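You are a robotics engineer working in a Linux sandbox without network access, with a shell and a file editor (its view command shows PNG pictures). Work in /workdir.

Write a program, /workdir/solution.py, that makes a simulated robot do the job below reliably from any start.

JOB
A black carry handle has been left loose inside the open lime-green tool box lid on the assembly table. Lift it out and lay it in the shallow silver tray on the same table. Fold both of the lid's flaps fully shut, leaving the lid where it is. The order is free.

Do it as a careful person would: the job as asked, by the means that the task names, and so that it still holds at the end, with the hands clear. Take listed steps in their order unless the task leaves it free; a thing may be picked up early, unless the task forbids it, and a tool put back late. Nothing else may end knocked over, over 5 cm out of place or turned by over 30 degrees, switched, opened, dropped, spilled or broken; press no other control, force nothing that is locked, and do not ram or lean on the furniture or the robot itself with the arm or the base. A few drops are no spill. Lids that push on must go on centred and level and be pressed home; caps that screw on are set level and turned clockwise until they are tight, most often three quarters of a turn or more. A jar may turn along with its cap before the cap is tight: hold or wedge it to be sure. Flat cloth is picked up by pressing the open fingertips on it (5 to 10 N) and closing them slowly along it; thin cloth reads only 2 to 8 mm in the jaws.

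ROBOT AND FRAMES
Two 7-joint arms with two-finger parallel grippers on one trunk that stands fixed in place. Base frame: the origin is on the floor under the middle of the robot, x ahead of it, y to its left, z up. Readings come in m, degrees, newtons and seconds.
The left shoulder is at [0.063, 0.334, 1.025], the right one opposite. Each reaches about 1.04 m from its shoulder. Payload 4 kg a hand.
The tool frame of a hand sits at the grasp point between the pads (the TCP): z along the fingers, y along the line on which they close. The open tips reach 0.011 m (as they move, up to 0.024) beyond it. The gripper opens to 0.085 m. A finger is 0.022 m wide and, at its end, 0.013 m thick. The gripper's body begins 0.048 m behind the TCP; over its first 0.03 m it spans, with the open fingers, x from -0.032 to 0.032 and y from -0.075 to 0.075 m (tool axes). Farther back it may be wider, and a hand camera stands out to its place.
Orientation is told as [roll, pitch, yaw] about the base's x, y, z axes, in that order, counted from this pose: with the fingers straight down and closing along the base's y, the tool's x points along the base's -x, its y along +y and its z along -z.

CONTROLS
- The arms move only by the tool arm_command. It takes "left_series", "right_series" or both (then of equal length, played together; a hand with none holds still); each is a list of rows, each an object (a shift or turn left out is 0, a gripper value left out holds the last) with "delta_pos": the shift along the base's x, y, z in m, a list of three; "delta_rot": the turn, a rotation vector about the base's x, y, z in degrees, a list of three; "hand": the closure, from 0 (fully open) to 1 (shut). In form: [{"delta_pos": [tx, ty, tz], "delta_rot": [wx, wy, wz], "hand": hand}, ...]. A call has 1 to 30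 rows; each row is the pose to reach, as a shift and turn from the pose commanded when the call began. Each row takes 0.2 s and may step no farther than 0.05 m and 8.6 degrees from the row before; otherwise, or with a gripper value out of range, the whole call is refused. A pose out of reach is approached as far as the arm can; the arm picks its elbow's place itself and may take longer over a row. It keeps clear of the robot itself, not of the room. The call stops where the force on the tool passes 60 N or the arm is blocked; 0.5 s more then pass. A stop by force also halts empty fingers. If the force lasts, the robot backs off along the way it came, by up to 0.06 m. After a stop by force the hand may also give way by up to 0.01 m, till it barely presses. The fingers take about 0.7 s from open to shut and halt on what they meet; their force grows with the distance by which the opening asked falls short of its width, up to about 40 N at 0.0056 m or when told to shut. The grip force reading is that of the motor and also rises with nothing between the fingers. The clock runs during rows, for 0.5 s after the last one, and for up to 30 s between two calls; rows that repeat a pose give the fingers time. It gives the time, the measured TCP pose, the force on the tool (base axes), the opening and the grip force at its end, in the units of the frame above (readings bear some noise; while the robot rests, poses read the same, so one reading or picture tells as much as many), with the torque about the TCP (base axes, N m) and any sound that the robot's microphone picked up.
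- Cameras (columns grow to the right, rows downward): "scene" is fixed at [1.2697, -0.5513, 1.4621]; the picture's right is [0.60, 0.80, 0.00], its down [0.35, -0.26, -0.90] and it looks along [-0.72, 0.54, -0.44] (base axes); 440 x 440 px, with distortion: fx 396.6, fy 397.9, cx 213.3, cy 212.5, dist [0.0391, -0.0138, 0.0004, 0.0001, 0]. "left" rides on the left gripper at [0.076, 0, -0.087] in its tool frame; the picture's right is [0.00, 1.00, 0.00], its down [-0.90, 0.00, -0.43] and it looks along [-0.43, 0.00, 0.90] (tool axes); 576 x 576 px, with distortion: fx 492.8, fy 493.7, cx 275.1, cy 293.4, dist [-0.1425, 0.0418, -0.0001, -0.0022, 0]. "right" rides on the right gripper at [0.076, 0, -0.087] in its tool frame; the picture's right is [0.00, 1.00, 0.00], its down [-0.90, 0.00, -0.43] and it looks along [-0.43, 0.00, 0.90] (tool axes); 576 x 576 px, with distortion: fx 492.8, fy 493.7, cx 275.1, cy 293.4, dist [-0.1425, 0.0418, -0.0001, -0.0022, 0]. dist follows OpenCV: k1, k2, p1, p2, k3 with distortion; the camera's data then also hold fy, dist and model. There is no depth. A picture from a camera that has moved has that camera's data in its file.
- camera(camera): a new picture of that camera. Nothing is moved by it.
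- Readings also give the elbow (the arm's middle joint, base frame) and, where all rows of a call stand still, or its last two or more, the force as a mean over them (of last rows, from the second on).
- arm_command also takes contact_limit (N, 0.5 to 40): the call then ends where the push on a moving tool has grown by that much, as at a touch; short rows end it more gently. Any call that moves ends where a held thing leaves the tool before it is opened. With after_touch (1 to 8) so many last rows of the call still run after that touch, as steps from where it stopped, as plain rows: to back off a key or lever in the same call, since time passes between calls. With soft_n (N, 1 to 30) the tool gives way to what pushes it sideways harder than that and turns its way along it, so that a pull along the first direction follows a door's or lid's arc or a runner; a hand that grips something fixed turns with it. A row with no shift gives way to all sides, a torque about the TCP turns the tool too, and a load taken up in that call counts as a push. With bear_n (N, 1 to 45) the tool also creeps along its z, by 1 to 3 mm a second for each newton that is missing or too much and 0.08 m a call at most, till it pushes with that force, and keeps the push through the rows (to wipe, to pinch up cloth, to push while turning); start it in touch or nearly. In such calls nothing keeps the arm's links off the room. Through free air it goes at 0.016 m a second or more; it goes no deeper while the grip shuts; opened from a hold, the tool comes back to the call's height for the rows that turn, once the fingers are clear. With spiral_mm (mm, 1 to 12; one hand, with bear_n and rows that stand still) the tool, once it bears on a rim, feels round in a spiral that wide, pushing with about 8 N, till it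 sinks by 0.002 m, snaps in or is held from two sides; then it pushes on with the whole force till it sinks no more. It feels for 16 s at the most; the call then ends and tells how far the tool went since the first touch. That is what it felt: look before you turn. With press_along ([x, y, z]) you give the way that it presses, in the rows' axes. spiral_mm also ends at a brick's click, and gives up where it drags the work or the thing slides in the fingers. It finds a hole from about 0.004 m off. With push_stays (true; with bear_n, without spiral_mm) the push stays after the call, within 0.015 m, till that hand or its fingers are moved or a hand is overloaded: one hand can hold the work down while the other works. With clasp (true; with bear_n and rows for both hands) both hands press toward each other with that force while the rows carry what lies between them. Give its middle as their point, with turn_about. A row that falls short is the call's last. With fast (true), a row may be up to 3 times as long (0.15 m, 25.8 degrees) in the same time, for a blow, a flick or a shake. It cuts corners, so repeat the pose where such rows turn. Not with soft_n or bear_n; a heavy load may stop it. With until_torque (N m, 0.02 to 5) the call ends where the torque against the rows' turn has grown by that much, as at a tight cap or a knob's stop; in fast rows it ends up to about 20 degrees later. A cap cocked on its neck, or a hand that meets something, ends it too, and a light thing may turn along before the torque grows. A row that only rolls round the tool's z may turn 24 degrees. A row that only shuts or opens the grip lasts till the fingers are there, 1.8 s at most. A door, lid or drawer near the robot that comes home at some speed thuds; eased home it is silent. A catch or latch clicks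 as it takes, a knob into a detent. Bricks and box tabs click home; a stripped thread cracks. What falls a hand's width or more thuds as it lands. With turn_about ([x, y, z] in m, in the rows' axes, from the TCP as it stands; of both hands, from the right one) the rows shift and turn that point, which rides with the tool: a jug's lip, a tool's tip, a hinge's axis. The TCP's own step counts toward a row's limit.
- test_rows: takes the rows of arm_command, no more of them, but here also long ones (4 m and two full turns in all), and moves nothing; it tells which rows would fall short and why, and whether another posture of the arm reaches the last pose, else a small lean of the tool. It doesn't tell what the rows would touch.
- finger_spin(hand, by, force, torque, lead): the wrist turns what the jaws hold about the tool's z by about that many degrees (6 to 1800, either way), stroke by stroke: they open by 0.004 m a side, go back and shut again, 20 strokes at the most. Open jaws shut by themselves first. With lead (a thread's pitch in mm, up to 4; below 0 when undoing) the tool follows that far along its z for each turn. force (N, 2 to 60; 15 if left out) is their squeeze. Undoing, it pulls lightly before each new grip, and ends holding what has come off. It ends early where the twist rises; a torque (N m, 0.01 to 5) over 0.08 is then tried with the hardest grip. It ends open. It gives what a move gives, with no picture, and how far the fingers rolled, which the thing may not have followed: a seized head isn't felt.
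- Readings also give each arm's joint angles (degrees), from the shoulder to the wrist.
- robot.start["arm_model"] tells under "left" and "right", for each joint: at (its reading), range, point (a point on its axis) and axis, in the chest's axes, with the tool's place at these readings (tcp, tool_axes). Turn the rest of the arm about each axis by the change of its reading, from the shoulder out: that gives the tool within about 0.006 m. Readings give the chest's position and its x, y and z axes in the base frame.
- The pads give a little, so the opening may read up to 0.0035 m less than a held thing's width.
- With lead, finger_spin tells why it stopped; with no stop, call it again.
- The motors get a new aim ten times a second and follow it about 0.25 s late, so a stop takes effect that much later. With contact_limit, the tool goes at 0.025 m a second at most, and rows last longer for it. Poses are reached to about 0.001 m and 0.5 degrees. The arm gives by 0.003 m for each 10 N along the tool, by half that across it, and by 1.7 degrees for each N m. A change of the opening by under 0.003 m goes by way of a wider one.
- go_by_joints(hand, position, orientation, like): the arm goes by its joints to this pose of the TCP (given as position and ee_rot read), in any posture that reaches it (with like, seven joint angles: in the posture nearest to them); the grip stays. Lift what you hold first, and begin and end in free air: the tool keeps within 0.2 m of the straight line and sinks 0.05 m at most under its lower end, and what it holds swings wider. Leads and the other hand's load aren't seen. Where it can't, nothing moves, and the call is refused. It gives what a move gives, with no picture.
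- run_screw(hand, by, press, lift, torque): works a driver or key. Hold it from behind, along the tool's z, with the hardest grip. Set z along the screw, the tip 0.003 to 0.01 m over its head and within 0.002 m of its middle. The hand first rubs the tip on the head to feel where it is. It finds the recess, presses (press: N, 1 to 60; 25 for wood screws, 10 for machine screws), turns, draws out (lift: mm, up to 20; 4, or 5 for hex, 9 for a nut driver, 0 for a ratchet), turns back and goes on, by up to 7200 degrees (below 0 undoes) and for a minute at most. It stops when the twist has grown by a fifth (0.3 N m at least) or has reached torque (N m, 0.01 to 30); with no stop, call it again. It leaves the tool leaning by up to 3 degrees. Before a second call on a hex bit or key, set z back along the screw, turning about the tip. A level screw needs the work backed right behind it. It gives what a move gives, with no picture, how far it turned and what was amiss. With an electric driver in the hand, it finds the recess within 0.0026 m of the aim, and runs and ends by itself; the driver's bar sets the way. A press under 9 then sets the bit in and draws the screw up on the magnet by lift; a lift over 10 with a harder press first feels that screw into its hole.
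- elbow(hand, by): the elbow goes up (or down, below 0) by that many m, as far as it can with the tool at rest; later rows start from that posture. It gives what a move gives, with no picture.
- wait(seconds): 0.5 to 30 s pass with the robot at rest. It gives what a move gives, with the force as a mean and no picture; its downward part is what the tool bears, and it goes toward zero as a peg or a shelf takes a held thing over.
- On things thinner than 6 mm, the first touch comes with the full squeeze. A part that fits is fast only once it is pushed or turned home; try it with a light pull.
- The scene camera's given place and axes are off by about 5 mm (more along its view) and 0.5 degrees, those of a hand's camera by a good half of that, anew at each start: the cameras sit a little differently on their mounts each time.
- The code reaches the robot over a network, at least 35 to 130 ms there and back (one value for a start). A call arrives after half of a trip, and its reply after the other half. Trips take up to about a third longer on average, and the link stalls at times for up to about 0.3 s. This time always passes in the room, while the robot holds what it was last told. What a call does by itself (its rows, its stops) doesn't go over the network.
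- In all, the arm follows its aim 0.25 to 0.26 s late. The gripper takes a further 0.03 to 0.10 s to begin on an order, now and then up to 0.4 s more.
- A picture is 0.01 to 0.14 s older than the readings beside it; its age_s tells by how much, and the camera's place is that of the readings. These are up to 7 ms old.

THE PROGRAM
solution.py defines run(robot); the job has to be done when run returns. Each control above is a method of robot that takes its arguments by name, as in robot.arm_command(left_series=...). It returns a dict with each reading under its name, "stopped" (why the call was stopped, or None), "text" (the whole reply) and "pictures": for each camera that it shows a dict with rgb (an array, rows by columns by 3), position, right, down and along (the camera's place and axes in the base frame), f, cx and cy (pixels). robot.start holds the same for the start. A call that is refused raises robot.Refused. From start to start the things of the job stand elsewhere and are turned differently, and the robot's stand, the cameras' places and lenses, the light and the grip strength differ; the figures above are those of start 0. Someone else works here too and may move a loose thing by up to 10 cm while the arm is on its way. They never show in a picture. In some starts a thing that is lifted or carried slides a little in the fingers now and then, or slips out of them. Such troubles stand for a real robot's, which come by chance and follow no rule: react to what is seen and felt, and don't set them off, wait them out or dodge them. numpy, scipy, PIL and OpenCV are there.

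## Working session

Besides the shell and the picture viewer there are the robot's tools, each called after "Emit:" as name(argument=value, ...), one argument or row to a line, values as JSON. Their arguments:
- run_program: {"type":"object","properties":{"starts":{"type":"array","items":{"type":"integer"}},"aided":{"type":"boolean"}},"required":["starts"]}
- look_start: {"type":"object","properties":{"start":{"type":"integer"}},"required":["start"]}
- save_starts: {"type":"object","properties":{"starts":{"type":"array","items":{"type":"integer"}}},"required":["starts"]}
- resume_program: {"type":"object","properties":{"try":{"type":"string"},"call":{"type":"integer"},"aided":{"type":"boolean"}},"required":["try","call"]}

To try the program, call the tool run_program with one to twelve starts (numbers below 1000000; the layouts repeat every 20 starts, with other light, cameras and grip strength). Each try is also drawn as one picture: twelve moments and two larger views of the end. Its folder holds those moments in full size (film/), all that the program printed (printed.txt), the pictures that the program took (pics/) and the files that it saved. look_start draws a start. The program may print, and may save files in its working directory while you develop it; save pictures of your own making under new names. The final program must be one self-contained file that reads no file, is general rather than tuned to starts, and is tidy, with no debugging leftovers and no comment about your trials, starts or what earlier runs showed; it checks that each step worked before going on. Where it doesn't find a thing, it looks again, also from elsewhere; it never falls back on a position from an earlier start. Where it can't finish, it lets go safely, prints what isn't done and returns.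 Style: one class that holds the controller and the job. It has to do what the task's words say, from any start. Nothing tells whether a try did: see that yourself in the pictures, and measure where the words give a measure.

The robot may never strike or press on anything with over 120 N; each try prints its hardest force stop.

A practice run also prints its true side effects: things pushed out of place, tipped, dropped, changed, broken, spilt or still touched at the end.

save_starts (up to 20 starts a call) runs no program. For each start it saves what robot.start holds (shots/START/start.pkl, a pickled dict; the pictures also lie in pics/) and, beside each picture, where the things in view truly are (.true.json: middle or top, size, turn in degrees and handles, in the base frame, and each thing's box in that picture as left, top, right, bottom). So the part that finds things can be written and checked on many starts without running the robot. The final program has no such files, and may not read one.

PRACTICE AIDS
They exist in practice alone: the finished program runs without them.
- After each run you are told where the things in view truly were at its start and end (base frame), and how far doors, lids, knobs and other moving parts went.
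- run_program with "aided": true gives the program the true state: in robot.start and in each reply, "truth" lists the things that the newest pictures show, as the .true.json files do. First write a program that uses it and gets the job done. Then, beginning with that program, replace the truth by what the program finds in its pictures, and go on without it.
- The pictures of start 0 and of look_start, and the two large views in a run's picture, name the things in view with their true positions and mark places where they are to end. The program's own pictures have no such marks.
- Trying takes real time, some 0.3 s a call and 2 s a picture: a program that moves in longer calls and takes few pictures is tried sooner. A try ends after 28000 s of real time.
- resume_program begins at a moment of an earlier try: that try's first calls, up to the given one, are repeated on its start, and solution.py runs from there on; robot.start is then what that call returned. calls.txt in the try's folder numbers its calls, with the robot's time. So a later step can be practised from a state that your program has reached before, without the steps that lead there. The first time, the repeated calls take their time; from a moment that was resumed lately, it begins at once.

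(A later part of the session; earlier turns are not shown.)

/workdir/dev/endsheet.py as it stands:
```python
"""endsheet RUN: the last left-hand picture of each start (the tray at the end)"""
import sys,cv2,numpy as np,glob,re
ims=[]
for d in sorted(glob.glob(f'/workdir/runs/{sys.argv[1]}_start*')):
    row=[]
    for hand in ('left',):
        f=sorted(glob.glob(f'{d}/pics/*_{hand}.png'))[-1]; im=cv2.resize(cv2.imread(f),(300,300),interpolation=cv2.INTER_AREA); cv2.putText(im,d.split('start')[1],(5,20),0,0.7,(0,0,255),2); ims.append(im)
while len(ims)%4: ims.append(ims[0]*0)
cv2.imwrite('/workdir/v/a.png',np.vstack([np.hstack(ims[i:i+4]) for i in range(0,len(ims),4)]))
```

Emit:
run_program(
  starts=[225,226,227,228,230,231,234,235,237,241,242,243],
)

```text
start 225: the program ran to its end; ended at 256 s after 100 calls; force stops 0; side effects: none; picture: runs/078_start225/film.png
truly, at the start (base frame, m): carry handle middle [0.69, -0.205, 0.97], turned -90.0 degrees; weighing tray top [0.672, 0.452, 0.854], turned -159.0 degrees; left flap of lid number one middle [0.753, -0.155, 1.03], turned to 91.0 degrees (shut 0.0, open 98.0); right flap of lid number one middle [0.753, -0.403, 1.03], turned to 88.0 degrees (shut 0.0, open 98.0); left closing rod middle [0.598, -0.118, 0.981], turned to -0.0 degrees (shut 0.0, open 80.0)
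truly, at the end (base frame, m): carry handle middle [0.673, 0.452, 0.875], turned -69.0 degrees; weighing tray top [0.672, 0.452, 0.854], turned -159.0 degrees; left flap of lid number one middle [0.753, -0.2, 0.986], turned to -0.0 degrees (shut 0.0, open 98.0); right flap of lid number one middle [0.753, -0.359, 0.986], turned to -0.0 degrees (shut 0.0, open 98.0); right closing rod middle [0.598, -0.443, 0.981], turned to -0.0 degrees (shut 0.0, open 80.0); left closing rod middle [0.598, -0.118, 0.981], turned to -0.0 degrees (shut 0.0, open 80.0); tool box lid number one middle [0.752, -0.279, 0.967], turned -90.0 degrees
truly, parts that move: left flap of lid number one turns from 0 (shut) to 98 (open) degrees: 91 at the start, -0 to 91 on the way, -0 at the end; right flap of lid number one turns from 0 (shut) to 98 (open) degrees: 88 at the start, -0 to 88 on the way, -0 at the end; left closing rod turns from 0 (shut) to 80 (open) degrees: -0 at the start, -0 to -0 on the way, -0 at the end; right closing rod turns from 0 (shut) to 80 (open) degrees: -0 at the start, -0 to -0 on the way, -0 at the end; left press ram slides from 0 (shut) to 50 (open) mm: 0 at the start, 0 to 0 on the way, 0 at the end; right press ram slides from 0 (shut) to 50 (open) mm: 0 at the start, 0 to 0 on the way, 0 at the end
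Done.

start 226: the program ran to its end; ended at 265 s after 98 calls; force stops 0; side effects: none; picture: runs/078_start226/film.png
truly, at the start (base frame, m): carry handle middle [0.69, -0.205, 0.97], turned -90.0 degrees; weighing tray top [0.641, 0.498, 0.854], turned -101.0 degrees; left flap of lid number one middle [0.753, -0.155, 1.03], turned to 91.0 degrees (shut 0.0, open 98.0); right flap of lid number one middle [0.753, -0.403, 1.03], turned to 88.0 degrees (shut 0.0, open 98.0); left closing rod middle [0.598, -0.118, 0.981], turned to -0.0 degrees (shut 0.0, open 80.0); right closing rod middle [0.598, -0.443, 0.981], turned to -0.0 degrees (shut 0.0, open 80.0)
truly, at the end (base frame, m): carry handle middle [0.641, 0.495, 0.875], turned 169.0 degrees; weighing tray top [0.641, 0.498, 0.854], turned -101.0 degrees; left flap of lid number one middle [0.753, -0.2, 0.986], turned to -0.0 degrees (shut 0.0, open 98.0); right flap of lid number one middle [0.753, -0.359, 0.986], turned to -0.0 degrees (shut 0.0, open 98.0); right closing rod middle [0.598, -0.443, 0.981], turned to -0.0 degrees (shut 0.0, open 80.0); left closing rod middle [0.598, -0.118, 0.981], turned to -0.0 degrees (shut 0.0, open 80.0); tool box lid number one middle [0.751, -0.278, 0.967], turned -90.0 degrees
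truly, parts that move: left flap of lid number one turns from 0 (shut) to 98 (open) degrees: 91 at the start, -0 to 91 on the way, -0 at the end; right flap of lid number one turns from 0 (shut) to 98 (open) degrees: 88 at the start, -0 to 88 on the way, -0 at the end; left closing rod turns from 0 (shut) to 80 (open) degrees: -0 at the start, -0 to -0 on the way, -0 at the end; right closing rod turns from 0 (shut) to 80 (open) degrees: -0 at the start, -0 to -0 on the way, -0 at the end; left press ram slides from 0 (shut) to 50 (open) mm: 0 at the start, 0 to 0 on the way, 0 at the end; right press ram slides from 0 (shut) to 50 (open) mm: 0 at the start, 0 to 0 on the way, 0 at the end
Done.

start 227: the program ran to its end; ended at 368 s after 130 calls; force stops 0; side effects: none; picture: runs/078_start227/film.png
truly, at the start (base frame, m): carry handle middle [0.64, -0.255, 0.97], turned -90.0 degrees; weighing tray top [0.615, 0.489, 0.854], turned -116.0 degrees; left flap of lid number one middle [0.703, -0.205, 1.03], turned to 91.0 degrees (shut 0.0, open 98.0); right flap of lid number one middle [0.703, -0.453, 1.03], turned to 88.0 degrees (shut 0.0, open 98.0); left closing rod middle [0.548, -0.167, 0.981], turned to -0.0 degrees (shut 0.0, open 80.0); right press ram middle [0.678, 0.164, 0.948], slid to 0.0 (shut 0.0, open 0.05); right closing rod middle [0.548, -0.493, 0.981], turned to -0.0 degrees (shut 0.0, open 80.0); tool box lid number one middle [0.702, -0.329, 0.967], turned -90.0 degrees
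truly, at the end (base frame, m): carry handle middle [0.612, 0.487, 0.875], turned 154.0 degrees; weighing tray top [0.615, 0.489, 0.854], turned -116.0 degrees; left flap of lid number one middle [0.703, -0.25, 0.986], turned to -0.0 degrees (shut 0.0, open 98.0); right flap of lid number one middle [0.704, -0.409, 0.986], turned to -0.0 degrees (shut 0.0, open 98.0); left closing rod middle [0.548, -0.167, 0.981], turned to -0.0 degrees (shut 0.0, open 80.0); right closing rod middle [0.548, -0.493, 0.981], turned to -0.0 degrees (shut 0.0, open 80.0); tool box lid number one middle [0.702, -0.329, 0.967], turned -90.0 degrees
truly, parts that move: left flap of lid number one turns from 0 (shut) to 98 (open) degrees: 91 at the start, -0 to 91.1 on the way, -0 at the end; right flap of lid number one turns from 0 (shut) to 98 (open) degrees: 88 at the start, -0 to 88 on the way, -0 at the end; left closing rod turns from 0 (shut) to 80 (open) degrees: -0 at the start, -0 to -0 on the way, -0 at the end; right press ram slides from 0 (shut) to 50 (open) mm: 0 at the start, 0 to 0 on the way, 0 at the end; right closing rod turns from 0 (shut) to 80 (open) degrees: -0 at the start, -0 to -0 on the way, -0 at the end; left press ram slides from 0 (shut) to 50 (open) mm: 0 at the start, 0 to 0 on the way, 0 at the end
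Done.

start 228: the program ran to its end; ended at 307 s after 118 calls; force stops 0; side effects: none; picture: runs/078_start228/film.png
truly, at the start (base frame, m): carry handle middle [0.69, -0.255, 0.97], turned -90.0 degrees; weighing tray top [0.562, 0.349, 0.854], turned 30.0 degrees; left flap of lid number one middle [0.753, -0.205, 1.03], turned to 91.0 degrees (shut 0.0, open 98.0); right flap of lid number one middle [0.753, -0.453, 1.03], turned to 88.0 degrees (shut 0.0, open 98.0); left closing rod middle [0.598, -0.168, 0.981], turned to -0.0 degrees (shut 0.0, open 80.0); right press ram middle [0.728, 0.164, 0.948], slid to 0.0 (shut 0.0, open 0.05)
truly, at the end (base frame, m): carry handle middle [0.56, 0.349, 0.868], turned 120.0 degrees; weighing tray top [0.562, 0.349, 0.854], turned 30.0 degrees; left flap of lid number one middle [0.754, -0.251, 0.986], turned to -0.0 degrees (shut 0.0, open 98.0); right flap of lid number one middle [0.754, -0.41, 0.986], turned to -0.0 degrees (shut 0.0, open 98.0); left closing rod middle [0.598, -0.168, 0.981], turned to -0.0 degrees (shut 0.0, open 80.0); right closing rod middle [0.598, -0.493, 0.981], turned to -0.0 degrees (shut 0.0, open 80.0); tool box lid number one middle [0.752, -0.329, 0.967], turned -90.0 degrees; weighing tray middle [0.562, 0.349, 0.858], turned 30.0 degrees
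truly, parts that move: left flap of lid number one turns from 0 (shut) to 98 (open) degrees: 91 at the start, -0 to 91 on the way, -0 at the end; right flap of lid number one turns from 0 (shut) to 98 (open) degrees: 88 at the start, -0 to 88 on the way, -0 at the end; left closing rod turns from 0 (shut) to 80 (open) degrees: -0 at the start, -0 to -0 on the way, -0 at the end; right press ram slides from 0 (shut) to 50 (open) mm: 0 at the start, 0 to 0 on the way, 0 at the end; right closing rod turns from 0 (shut) to 80 (open) degrees: -0 at the start, -0 to -0 on the way, -0 at the end; left press ram slides from 0 (shut) to 50 (open) mm: 0 at the start, 0 to 0 on the way, 0 at the end
Done.

start 230: the program ran to its end; ended at 344 s after 129 calls; force stops 0; side effects: none; picture: runs/078_start230/film.png
truly, at the start (base frame, m): carry handle middle [0.652, -0.255, 0.97], turned -90.0 degrees; weighing tray top [0.745, 0.493, 0.854], turned -40.0 degrees; left flap of lid number one middle [0.715, -0.205, 1.03], turned to 91.0 degrees (shut 0.0, open 98.0); right flap of lid number one middle [0.715, -0.453, 1.03], turned to 88.0 degrees (shut 0.0, open 98.0); left closing rod middle [0.548, -0.168, 0.981], turned to -0.0 degrees (shut 0.0, open 80.0); right press ram middle [0.678, 0.164, 0.948], slid to 0.0 (shut 0.0, open 0.05)
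truly, at the end (base frame, m): carry handle middle [0.749, 0.496, 0.875], turned -132.0 degrees; weighing tray top [0.745, 0.493, 0.854], turned -40.0 degrees; left flap of lid number one middle [0.715, -0.251, 0.986], turned to -0.0 degrees (shut 0.0, open 98.0); right flap of lid number one middle [0.715, -0.41, 0.986], turned to -0.0 degrees (shut 0.0, open 98.0); left closing rod middle [0.548, -0.168, 0.981], turned to -0.0 degrees (shut 0.0, open 80.0); right closing rod middle [0.548, -0.493, 0.981], turned to -0.0 degrees (shut 0.0, open 80.0); tool box lid number one middle [0.714, -0.33, 0.967], turned -90.0 degrees
truly, parts that move: left flap of lid number one turns from 0 (shut) to 98 (open) degrees: 91 at the start, -0 to 96.4 on the way, -0 at the end; right flap of lid number one turns from 0 (shut) to 98 (open) degrees: 88 at the start, -0 to 88 on the way, -0 at the end; left closing rod turns from 0 (shut) to 80 (open) degrees: -0 at the start, -0 to -0 on the way, -0 at the end; right press ram slides from 0 (shut) to 50 (open) mm: 0 at the start, 0 to 0 on the way, 0 at the end; right closing rod turns from 0 (shut) to 80 (open) degrees: -0 at the start, -0 to -0 on the way, -0 at the end; left press ram slides from 0 (shut) to 50 (open) mm: 0 at the start, 0 to 0 on the way, 0 at the end
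Done.

start 231: the program ran to its end; ended at 313 s after 118 calls; force stops 0; side effects: none; picture: runs/078_start231/film.png
truly, at the start (base frame, m): carry handle middle [0.69, -0.155, 0.97], turned -90.0 degrees; weighing tray top [0.735, 0.584, 0.854], turned 175.0 degrees; left flap of lid number one middle [0.753, -0.105, 1.03], turned to 91.0 degrees (shut 0.0, open 98.0); right flap of lid number one middle [0.753, -0.353, 1.03], turned to 88.0 degrees (shut 0.0, open 98.0); left closing rod middle [0.598, -0.068, 0.981], turned to -0.0 degrees (shut 0.0, open 80.0); right closing rod middle [0.598, -0.393, 0.981], turned to -0.0 degrees (shut 0.0, open 80.0)
truly, at the end (base frame, m): carry handle middle [0.734, 0.584, 0.868], turned 85.0 degrees; weighing tray top [0.735, 0.584, 0.854], turned 175.0 degrees; left flap of lid number one middle [0.753, -0.15, 0.986], turned to -0.0 degrees (shut 0.0, open 98.0); right flap of lid number one middle [0.753, -0.31, 0.986], turned to -0.0 degrees (shut 0.0, open 98.0); right closing rod middle [0.598, -0.393, 0.981], turned to -0.0 degrees (shut 0.0, open 80.0); left closing rod middle [0.598, -0.068, 0.981], turned to -0.0 degrees (shut 0.0, open 80.0); tool box lid number one middle [0.752, -0.229, 0.967], turned -90.0 degrees
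truly, parts that move: left flap of lid number one turns from 0 (shut) to 98 (open) degrees: 91 at the start, -0 to 91 on the way, -0 at the end; right flap of lid number one turns from 0 (shut) to 98 (open) degrees: 88 at the start, -0 to 88.1 on the way, -0 at the end; left closing rod turns from 0 (shut) to 80 (open) degrees: -0 at the start, -0 to -0 on the way, -0 at the end; right closing rod turns from 0 (shut) to 80 (open) degrees: -0 at the start, -0 to -0 on the way, -0 at the end; left press ram slides from 0 (shut) to 50 (open) mm: 0 at the start, 0 to 0 on the way, 0 at the end; right press ram slides from 0 (shut) to 50 (open) mm: 0 at the start, 0 to 0 on the way, 0 at the end
Done.

start 234: the program ran to its end; ended at 256 s after 98 calls; force stops 0; side effects: none; picture: runs/078_start234/film.png
truly, at the start (base frame, m): carry handle middle [0.69, -0.205, 0.97], turned -90.0 degrees; weighing tray top [0.615, 0.514, 0.854], turned -149.0 degrees; left flap of lid number one middle [0.753, -0.155, 1.03], turned to 91.0 degrees (shut 0.0, open 98.0); right flap of lid number one middle [0.753, -0.403, 1.03], turned to 88.0 degrees (shut 0.0, open 98.0); left closing rod middle [0.598, -0.118, 0.981], turned to -0.0 degrees (shut 0.0, open 80.0)
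truly, at the end (base frame, m): carry handle middle [0.614, 0.517, 0.875], turned -59.0 degrees; weighing tray top [0.615, 0.514, 0.854], turned -149.0 degrees; left flap of lid number one middle [0.753, -0.2, 0.986], turned to -0.0 degrees (shut 0.0, open 98.0); right flap of lid number one middle [0.753, -0.359, 0.986], turned to -0.0 degrees (shut 0.0, open 98.0); right closing rod middle [0.598, -0.443, 0.981], turned to -0.0 degrees (shut 0.0, open 80.0); left closing rod middle [0.598, -0.118, 0.981], turned to -0.0 degrees (shut 0.0, open 80.0); tool box lid number one middle [0.752, -0.278, 0.967], turned -90.0 degrees
truly, parts that move: left flap of lid number one turns from 0 (shut) to 98 (open) degrees: 91 at the start, -0 to 91 on the way, -0 at the end; right flap of lid number one turns from 0 (shut) to 98 (open) degrees: 88 at the start, -0 to 88.1 on the way, -0 at the end; left closing rod turns from 0 (shut) to 80 (open) degrees: -0 at the start, -0 to -0 on the way, -0 at the end; right closing rod turns from 0 (shut) to 80 (open) degrees: -0 at the start, -0 to -0 on the way, -0 at the end; left press ram slides from 0 (shut) to 50 (open) mm: 0 at the start, 0 to 0 on the way, 0 at the end; right press ram slides from 0 (shut) to 50 (open) mm: 0 at the start, 0 to 0 on the way, 0 at the end
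Done.

start 235: the program ran to its end; ended at 309 s after 110 calls; force stops 0; side effects: none; picture: runs/078_start235/film.png
truly, at the start (base frame, m): carry handle middle [0.627, -0.205, 0.97], turned -90.0 degrees; left flap of lid number one middle [0.692, -0.155, 1.03], turned to 91.1 degrees (shut 0.0, open 98.0); right flap of lid number one middle [0.692, -0.403, 1.03], turned to 88.0 degrees (shut 0.0, open 98.0); left closing rod middle [0.548, -0.118, 0.981], turned to -0.0 degrees (shut 0.0, open 80.0); right closing rod middle [0.548, -0.443, 0.981], turned to -0.0 degrees (shut 0.0, open 80.0); tool box lid number one middle [0.691, -0.279, 0.967], turned -90.0 degrees; right press ram middle [0.678, 0.214, 0.948], slid to 0.0 (shut 0.0, open 0.05)
truly, at the end (base frame, m): carry handle middle [0.645, 0.492, 0.875], turned -163.0 degrees; weighing tray top [0.649, 0.496, 0.854], turned -73.0 degrees; left flap of lid number one middle [0.692, -0.201, 0.986], turned to -0.0 degrees (shut 0.0, open 98.0); right flap of lid number one middle [0.692, -0.36, 0.986], turned to -0.0 degrees (shut 0.0, open 98.0); right closing rod middle [0.548, -0.443, 0.981], turned to -0.0 degrees (shut 0.0, open 80.0); left closing rod middle [0.548, -0.118, 0.981], turned to -0.0 degrees (shut 0.0, open 80.0); tool box lid number one middle [0.691, -0.28, 0.967], turned -90.0 degrees; right press ram middle [0.678, 0.214, 0.948], slid to 0.0 (shut 0.0, open 0.05)
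truly, parts that move: left flap of lid number one turns from 0 (shut) to 98 (open) degrees: 91.1 at the start, -0 to 91.1 on the way, -0 at the end; right flap of lid number one turns from 0 (shut) to 98 (open) degrees: 88 at the start, -0 to 88 on the way, -0 at the end; left closing rod turns from 0 (shut) to 80 (open) degrees: -0 at the start, -0 to -0 on the way, -0 at the end; right closing rod turns from 0 (shut) to 80 (open) degrees: -0 at the start, -0 to -0 on the way, -0 at the end; right press ram slides from 0 (shut) to 50 (open) mm: 0 at the start, 0 to 0 on the way, 0 at the end; left press ram slides from 0 (shut) to 50 (open) mm: 0 at the start, 0 to 0 on the way, 0 at the end
Done.

start 237: the program ran to its end; ended at 318 s after 112 calls; force stops 0; side effects: none; picture: runs/078_start237/film.png
truly, at the start (base frame, m): carry handle middle [0.64, -0.205, 0.97], turned -90.0 degrees; weighing tray top [0.74, 0.417, 0.854], turned 0.0 degrees; left flap of lid number one middle [0.703, -0.155, 1.03], turned to 91.0 degrees (shut 0.0, open 98.0); right flap of lid number one middle [0.703, -0.403, 1.03], turned to 88.0 degrees (shut 0.0, open 98.0); left closing rod middle [0.548, -0.118, 0.981], turned to -0.0 degrees (shut 0.0, open 80.0); right closing rod middle [0.548, -0.443, 0.981], turned to -0.0 degrees (shut 0.0, open 80.0); right press ram middle [0.678, 0.214, 0.948], slid to 0.0 (shut 0.0, open 0.05)
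truly, at the end (base frame, m): carry handle middle [0.743, 0.429, 0.875], turned -91.0 degrees; weighing tray top [0.74, 0.417, 0.854], turned 0.0 degrees; left flap of lid number one middle [0.703, -0.2, 0.986], turned to -0.0 degrees (shut 0.0, open 98.0); right flap of lid number one middle [0.703, -0.359, 0.986], turned to -0.0 degrees (shut 0.0, open 98.0); right closing rod middle [0.548, -0.443, 0.981], turned to -0.0 degrees (shut 0.0, open 80.0); left closing rod middle [0.548, -0.118, 0.981], turned to -0.0 degrees (shut 0.0, open 80.0); tool box lid number one middle [0.702, -0.279, 0.967], turned -90.0 degrees; right press ram middle [0.678, 0.214, 0.948], slid to 0.0 (shut 0.0, open 0.05)
truly, parts that move: left flap of lid number one turns from 0 (shut) to 98 (open) degrees: 91 at the start, -0 to 91 on the way, -0 at the end; right flap of lid number one turns from 0 (shut) to 98 (open) degrees: 88 at the start, -0 to 88.3 on the way, -0 at the end; left closing rod turns from 0 (shut) to 80 (open) degrees: -0 at the start, -0 to -0 on the way, -0 at the end; right closing rod turns from 0 (shut) to 80 (open) degrees: -0 at the start, -0 to -0 on the way, -0 at the end; right press ram slides from 0 (shut) to 50 (open) mm: 0 at the start, 0 to 0 on the way, 0 at the end; left press ram slides from 0 (shut) to 50 (open) mm: 0 at the start, 0 to 0 on the way, 0 at the end
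Done.

start 241: the program ran to its end; ended at 266 s after 98 calls; force stops 0; side effects: none; picture: runs/078_start241/film.png
truly, at the start (base frame, m): carry handle middle [0.632, -0.205, 0.97], turned -90.0 degrees; weighing tray top [0.474, 0.46, 0.854], turned 24.0 degrees; left flap of lid number one middle [0.695, -0.155, 1.03], turned to 91.0 degrees (shut 0.0, open 98.0); right flap of lid number one middle [0.695, -0.403, 1.03], turned to 88.0 degrees (shut 0.0, open 98.0); left closing rod middle [0.548, -0.118, 0.981], turned to -0.0 degrees (shut 0.0, open 80.0); right closing rod middle [0.548, -0.443, 0.981], turned to -0.0 degrees (shut 0.0, open 80.0); tool box lid number one middle [0.694, -0.279, 0.967], turned -90.0 degrees; right press ram middle [0.678, 0.214, 0.948], slid to 0.0 (shut 0.0, open 0.05)
truly, at the end (base frame, m): carry handle middle [0.476, 0.459, 0.875], turned -66.0 degrees; weighing tray top [0.474, 0.46, 0.854], turned 24.0 degrees; left flap of lid number one middle [0.696, -0.2, 0.986], turned to -0.0 degrees (shut 0.0, open 98.0); right flap of lid number one middle [0.696, -0.359, 0.986], turned to -0.0 degrees (shut 0.0, open 98.0); right closing rod middle [0.548, -0.443, 0.981], turned to -0.0 degrees (shut 0.0, open 80.0); left closing rod middle [0.548, -0.118, 0.981], turned to -0.0 degrees (shut 0.0, open 80.0); tool box lid number one middle [0.694, -0.279, 0.967], turned -90.0 degrees; weighing tray middle [0.474, 0.46, 0.858], turned 24.0 degrees; right press ram middle [0.678, 0.214, 0.948], slid to 0.0 (shut 0.0, open 0.05)
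truly, parts that move: left flap of lid number one turns from 0 (shut) to 98 (open) degrees: 91 at the start, -0 to 91 on the way, -0 at the end; right flap of lid number one turns from 0 (shut) to 98 (open) degrees: 88 at the start, -0 to 88 on the way, -0 at the end; left closing rod turns from 0 (shut) to 80 (open) degrees: -0 at the start, -0 to -0 on the way, -0 at the end; right closing rod turns from 0 (shut) to 80 (open) degrees: -0 at the start, -0 to -0 on the way, -0 at the end; right press ram slides from 0 (shut) to 50 (open) mm: 0 at the start, 0 to 0 on the way, 0 at the end; left press ram slides from 0 (shut) to 50 (open) mm: 0 at the start, 0 to 0 on the way, 0 at the end
Done.

start 242: the program ran to its end; ended at 262 s after 100 calls; force stops 0; side effects: none; picture: runs/078_start242/film.png
truly, at the start (base frame, m): carry handle middle [0.65, -0.155, 0.97], turned -90.0 degrees; weighing tray top [0.417, 0.401, 0.854], turned -165.0 degrees; left flap of lid number one middle [0.713, -0.105, 1.03], turned to 91.0 degrees (shut 0.0, open 98.0); right flap of lid number one middle [0.713, -0.353, 1.03], turned to 88.0 degrees (shut 0.0, open 98.0); left closing rod middle [0.548, -0.068, 0.981], turned to -0.0 degrees (shut 0.0, open 80.0); right closing rod middle [0.548, -0.393, 0.981], turned to -0.0 degrees (shut 0.0, open 80.0); right press ram middle [0.678, 0.264, 0.948], slid to 0.0 (shut 0.0, open 0.05)
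truly, at the end (base frame, m): carry handle middle [0.418, 0.4, 0.875], turned -75.0 degrees; weighing tray top [0.417, 0.401, 0.854], turned -165.0 degrees; left flap of lid number one middle [0.713, -0.15, 0.986], turned to -0.0 degrees (shut 0.0, open 98.0); right flap of lid number one middle [0.713, -0.309, 0.986], turned to -0.0 degrees (shut 0.0, open 98.0); right closing rod middle [0.548, -0.393, 0.981], turned to -0.0 degrees (shut 0.0, open 80.0); left closing rod middle [0.548, -0.068, 0.981], turned to -0.0 degrees (shut 0.0, open 80.0); tool box lid number one middle [0.712, -0.229, 0.967], turned -90.0 degrees; weighing tray middle [0.417, 0.401, 0.858], turned -165.0 degrees; right press ram middle [0.678, 0.264, 0.948], slid to 0.0 (shut 0.0, open 0.05)
truly, parts that move: left flap of lid number one turns from 0 (shut) to 98 (open) degrees: 91 at the start, -0 to 91.6 on the way, -0 at the end; right flap of lid number one turns from 0 (shut) to 98 (open) degrees: 88 at the start, -0 to 88 on the way, -0 at the end; left closing rod turns from 0 (shut) to 80 (open) degrees: -0 at the start, -0 to -0 on the way, -0 at the end; right closing rod turns from 0 (shut) to 80 (open) degrees: -0 at the start, -0 to -0 on the way, -0 at the end; right press ram slides from 0 (shut) to 50 (open) mm: 0 at the start, 0 to 0 on the way, 0 at the end; left press ram slides from 0 (shut) to 50 (open) mm: 0 at the start, 0 to 0 on the way, 0 at the end
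Done.

start 243: the program ran to its end; ended at 262 s after 100 calls; force stops 0; side effects: none; picture: runs/078_start243/film.png
truly, at the start (base frame, m): carry handle middle [0.69, -0.255, 0.97], turned -90.0 degrees; weighing tray top [0.796, 0.527, 0.854], turned 142.0 degrees; left flap of lid number one middle [0.753, -0.205, 1.03], turned to 91.0 degrees (shut 0.0, open 98.0); right flap of lid number one middle [0.753, -0.453, 1.03], turned to 88.0 degrees (shut 0.0, open 98.0); left closing rod middle [0.598, -0.167, 0.981], turned to -0.0 degrees (shut 0.0, open 80.0); right closing rod middle [0.598, -0.493, 0.981], turned to -0.0 degrees (shut 0.0, open 80.0)
truly, at the end (base frame, m): carry handle middle [0.791, 0.517, 0.875], turned -128.0 degrees; weighing tray top [0.796, 0.527, 0.854], turned 142.0 degrees; left flap of lid number one middle [0.753, -0.25, 0.986], turned to -0.0 degrees (shut 0.0, open 98.0); right flap of lid number one middle [0.753, -0.409, 0.986], turned to -0.0 degrees (shut 0.0, open 98.0); left closing rod middle [0.598, -0.167, 0.981], turned to -0.0 degrees (shut 0.0, open 80.0); right closing rod middle [0.598, -0.493, 0.981], turned to -0.0 degrees (shut 0.0, open 80.0); tool box lid number one middle [0.752, -0.329, 0.967], turned -90.0 degrees
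truly, parts that move: left flap of lid number one turns from 0 (shut) to 98 (open) degrees: 91 at the start, -0 to 91 on the way, -0 at the end; right flap of lid number one turns from 0 (shut) to 98 (open) degrees: 88 at the start, -0 to 88.4 on the way, -0 at the end; left closing rod turns from 0 (shut) to 80 (open) degrees: -0 at the start, -0 to -0 on the way, -0 at the end; right closing rod turns from 0 (shut) to 80 (open) degrees: -0 at the start, -0 to -0 on the way, -0 at the end; left press ram slides from 0 (shut) to 50 (open) mm: 0 at the start, 0 to 0 on the way, 0 at the end; right press ram slides from 0 (shut) to 50 (open) mm: 0 at the start, 0 to 0 on the way, 0 at the end
Done.
```

```bash
cd /workdir; python3 dev/endsheet.py 078; for s in 225 227 228 230 231 235 237; do echo -n "$s: "; ls runs/078_start$s/pics | grep png | sed 's/_left.png/L/; s/_right.png/R/; s/_scene.png/S/; s/^0*//' | tail -n +9 | tr '\n' ' '; echo; done; ls runs/078_start227
```

```text
225: 18L 21L 25R 28R 32R 36R 50L 53L 56L 60L 64L 80L 83L 85L 90R 92R 109R 112R 
227: 18L 20L 24R 27R 31R 35R 37R 40R 43R 49R 61R 63R 66R 68R 72R 75R 88L 91L 93L 97L 100L 114L 116L 119L 123R 125R 141R 144R 
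228: 18L 20L 24R 27R 31R 35R 44R 46R 49R 52R 56R 60R 73L 76L 78L 82L 85L 100L 103L 105L 110R 112R 129R 131R 
230: 17L 20L 24R 27R 31R 35R 43R 45R 48R 50R 54R 58R 73L 76L 78L 82L 86L 89L 91L 96L 99L 114L 116L 118L 123R 125R 142R 144R 
231: 18L 20L 24R 27R 31R 35R 44R 46R 49R 52R 56R 60R 73L 76L 78L 82L 85L 100L 102L 105L 109R 112R 128R 131R 
235: 18L 21L 25R 28R 32R 36R 49L 52L 55L 59L 64L 67L 69L 74L 77L 91L 94L 96L 101R 103R 120R 122R 
237: 17L 20L 24R 27R 31R 35R 51L 54L 57L 61L 66L 69L 71L 76L 80L 93L 96L 98L 103R 105R 122R 124R 
calls.txt
film
film.png
pics
printed.txt
solution.py
```

View /workdir/v/a.png

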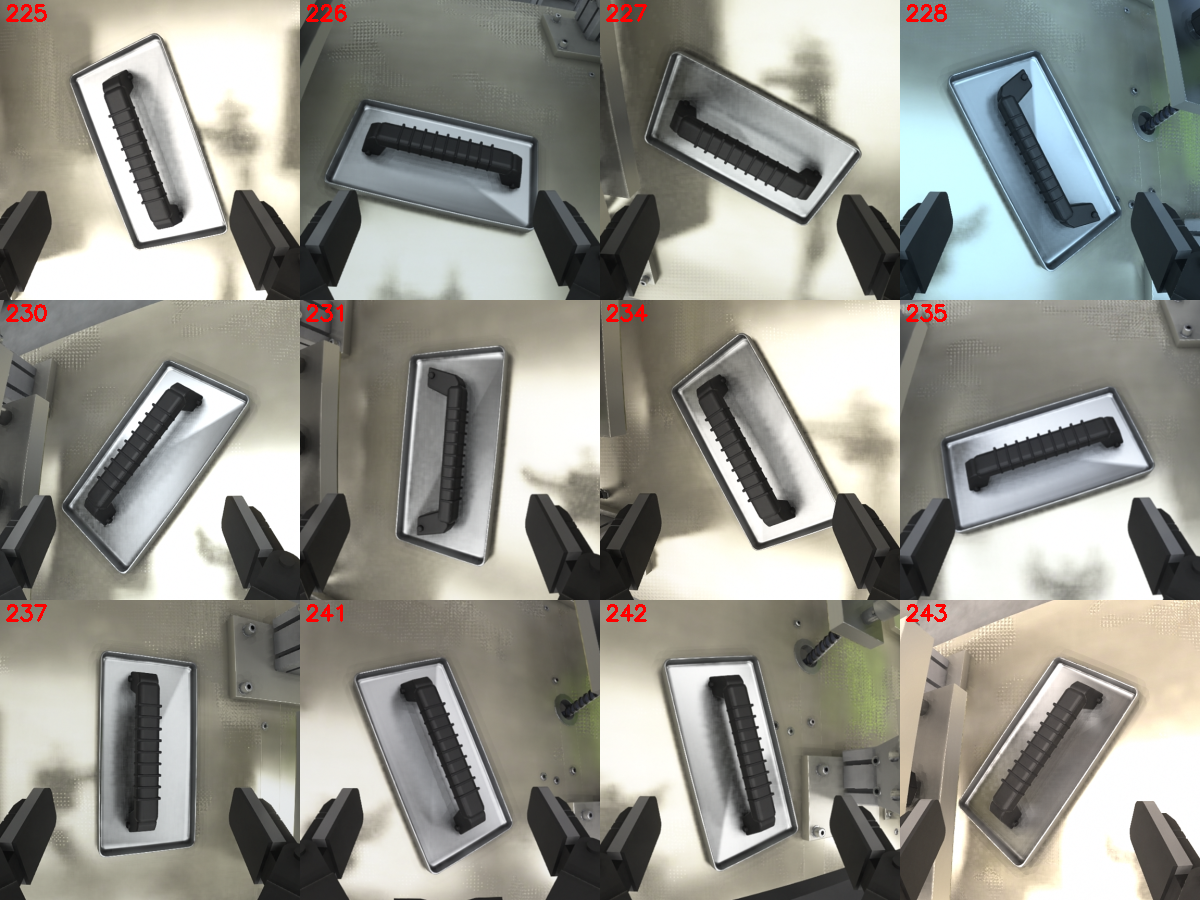

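```bash
cd /workdir; python3 - <<'E'
import cv2,glob,numpy as np
rows={227:(24,35,40,49,63),228:(24,35,44,49,60),231:(24,35,44,49,60),230:(24,35,48,76,89),235:(52,59,64,67,77),237:(54,61,66,69,80)}
out=[]
for s,ns in rows.items():
    r=[]
    for n in ns:
        im=cv2.resize(cv2.imread(glob.glob(f'runs/078_start{s}/pics/{n:03d}_*.png')[0]),(240,240),interpolation=cv2.INTER_AREA); cv2.putText(im,f'{s}:{n}',(3,18),0,0.6,(0,0,255),2); r.append(im)
    out.append(np.hstack(r))
cv2.imwrite('v/a.png',np.vstack(out))
E
for s in 228 231 230; do echo == $s; sed -n 24,36p runs/078_start$s/calls.txt | tr '\n' ';'; echo; done
```

```text
== 228
24 55.9 s camera;25 56.9 s arm_command;26 59.5 s arm_command;27 59.6 s camera;28 60.8 s arm_command;29 62.5 s arm_command;30 66.8 s arm_command;31 67.9 s arm_command;32 70.7 s arm_command;33 72.3 s arm_command;34 72.4 s camera;35 74.7 s arm_command;36 74.8 s camera;
== 231
24 57.9 s camera;25 58.8 s arm_command;26 61.4 s arm_command;27 61.5 s camera;28 62.6 s arm_command;29 64.2 s arm_command;30 67.5 s arm_command;31 68.5 s arm_command;32 71.3 s arm_command;33 72.9 s arm_command;34 73.0 s camera;35 76.1 s arm_command;36 76.2 s camera;
== 230
24 57.5 s camera;25 58.4 s arm_command;26 61.0 s arm_command;27 61.0 s camera;28 62.2 s arm_command;29 64.1 s arm_command;30 69.4 s arm_command;31 72.8 s arm_command;32 74.4 s arm_command;33 74.5 s camera;34 77.0 s arm_command;35 77.1 s camera;36 80.6 s arm_command;
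```

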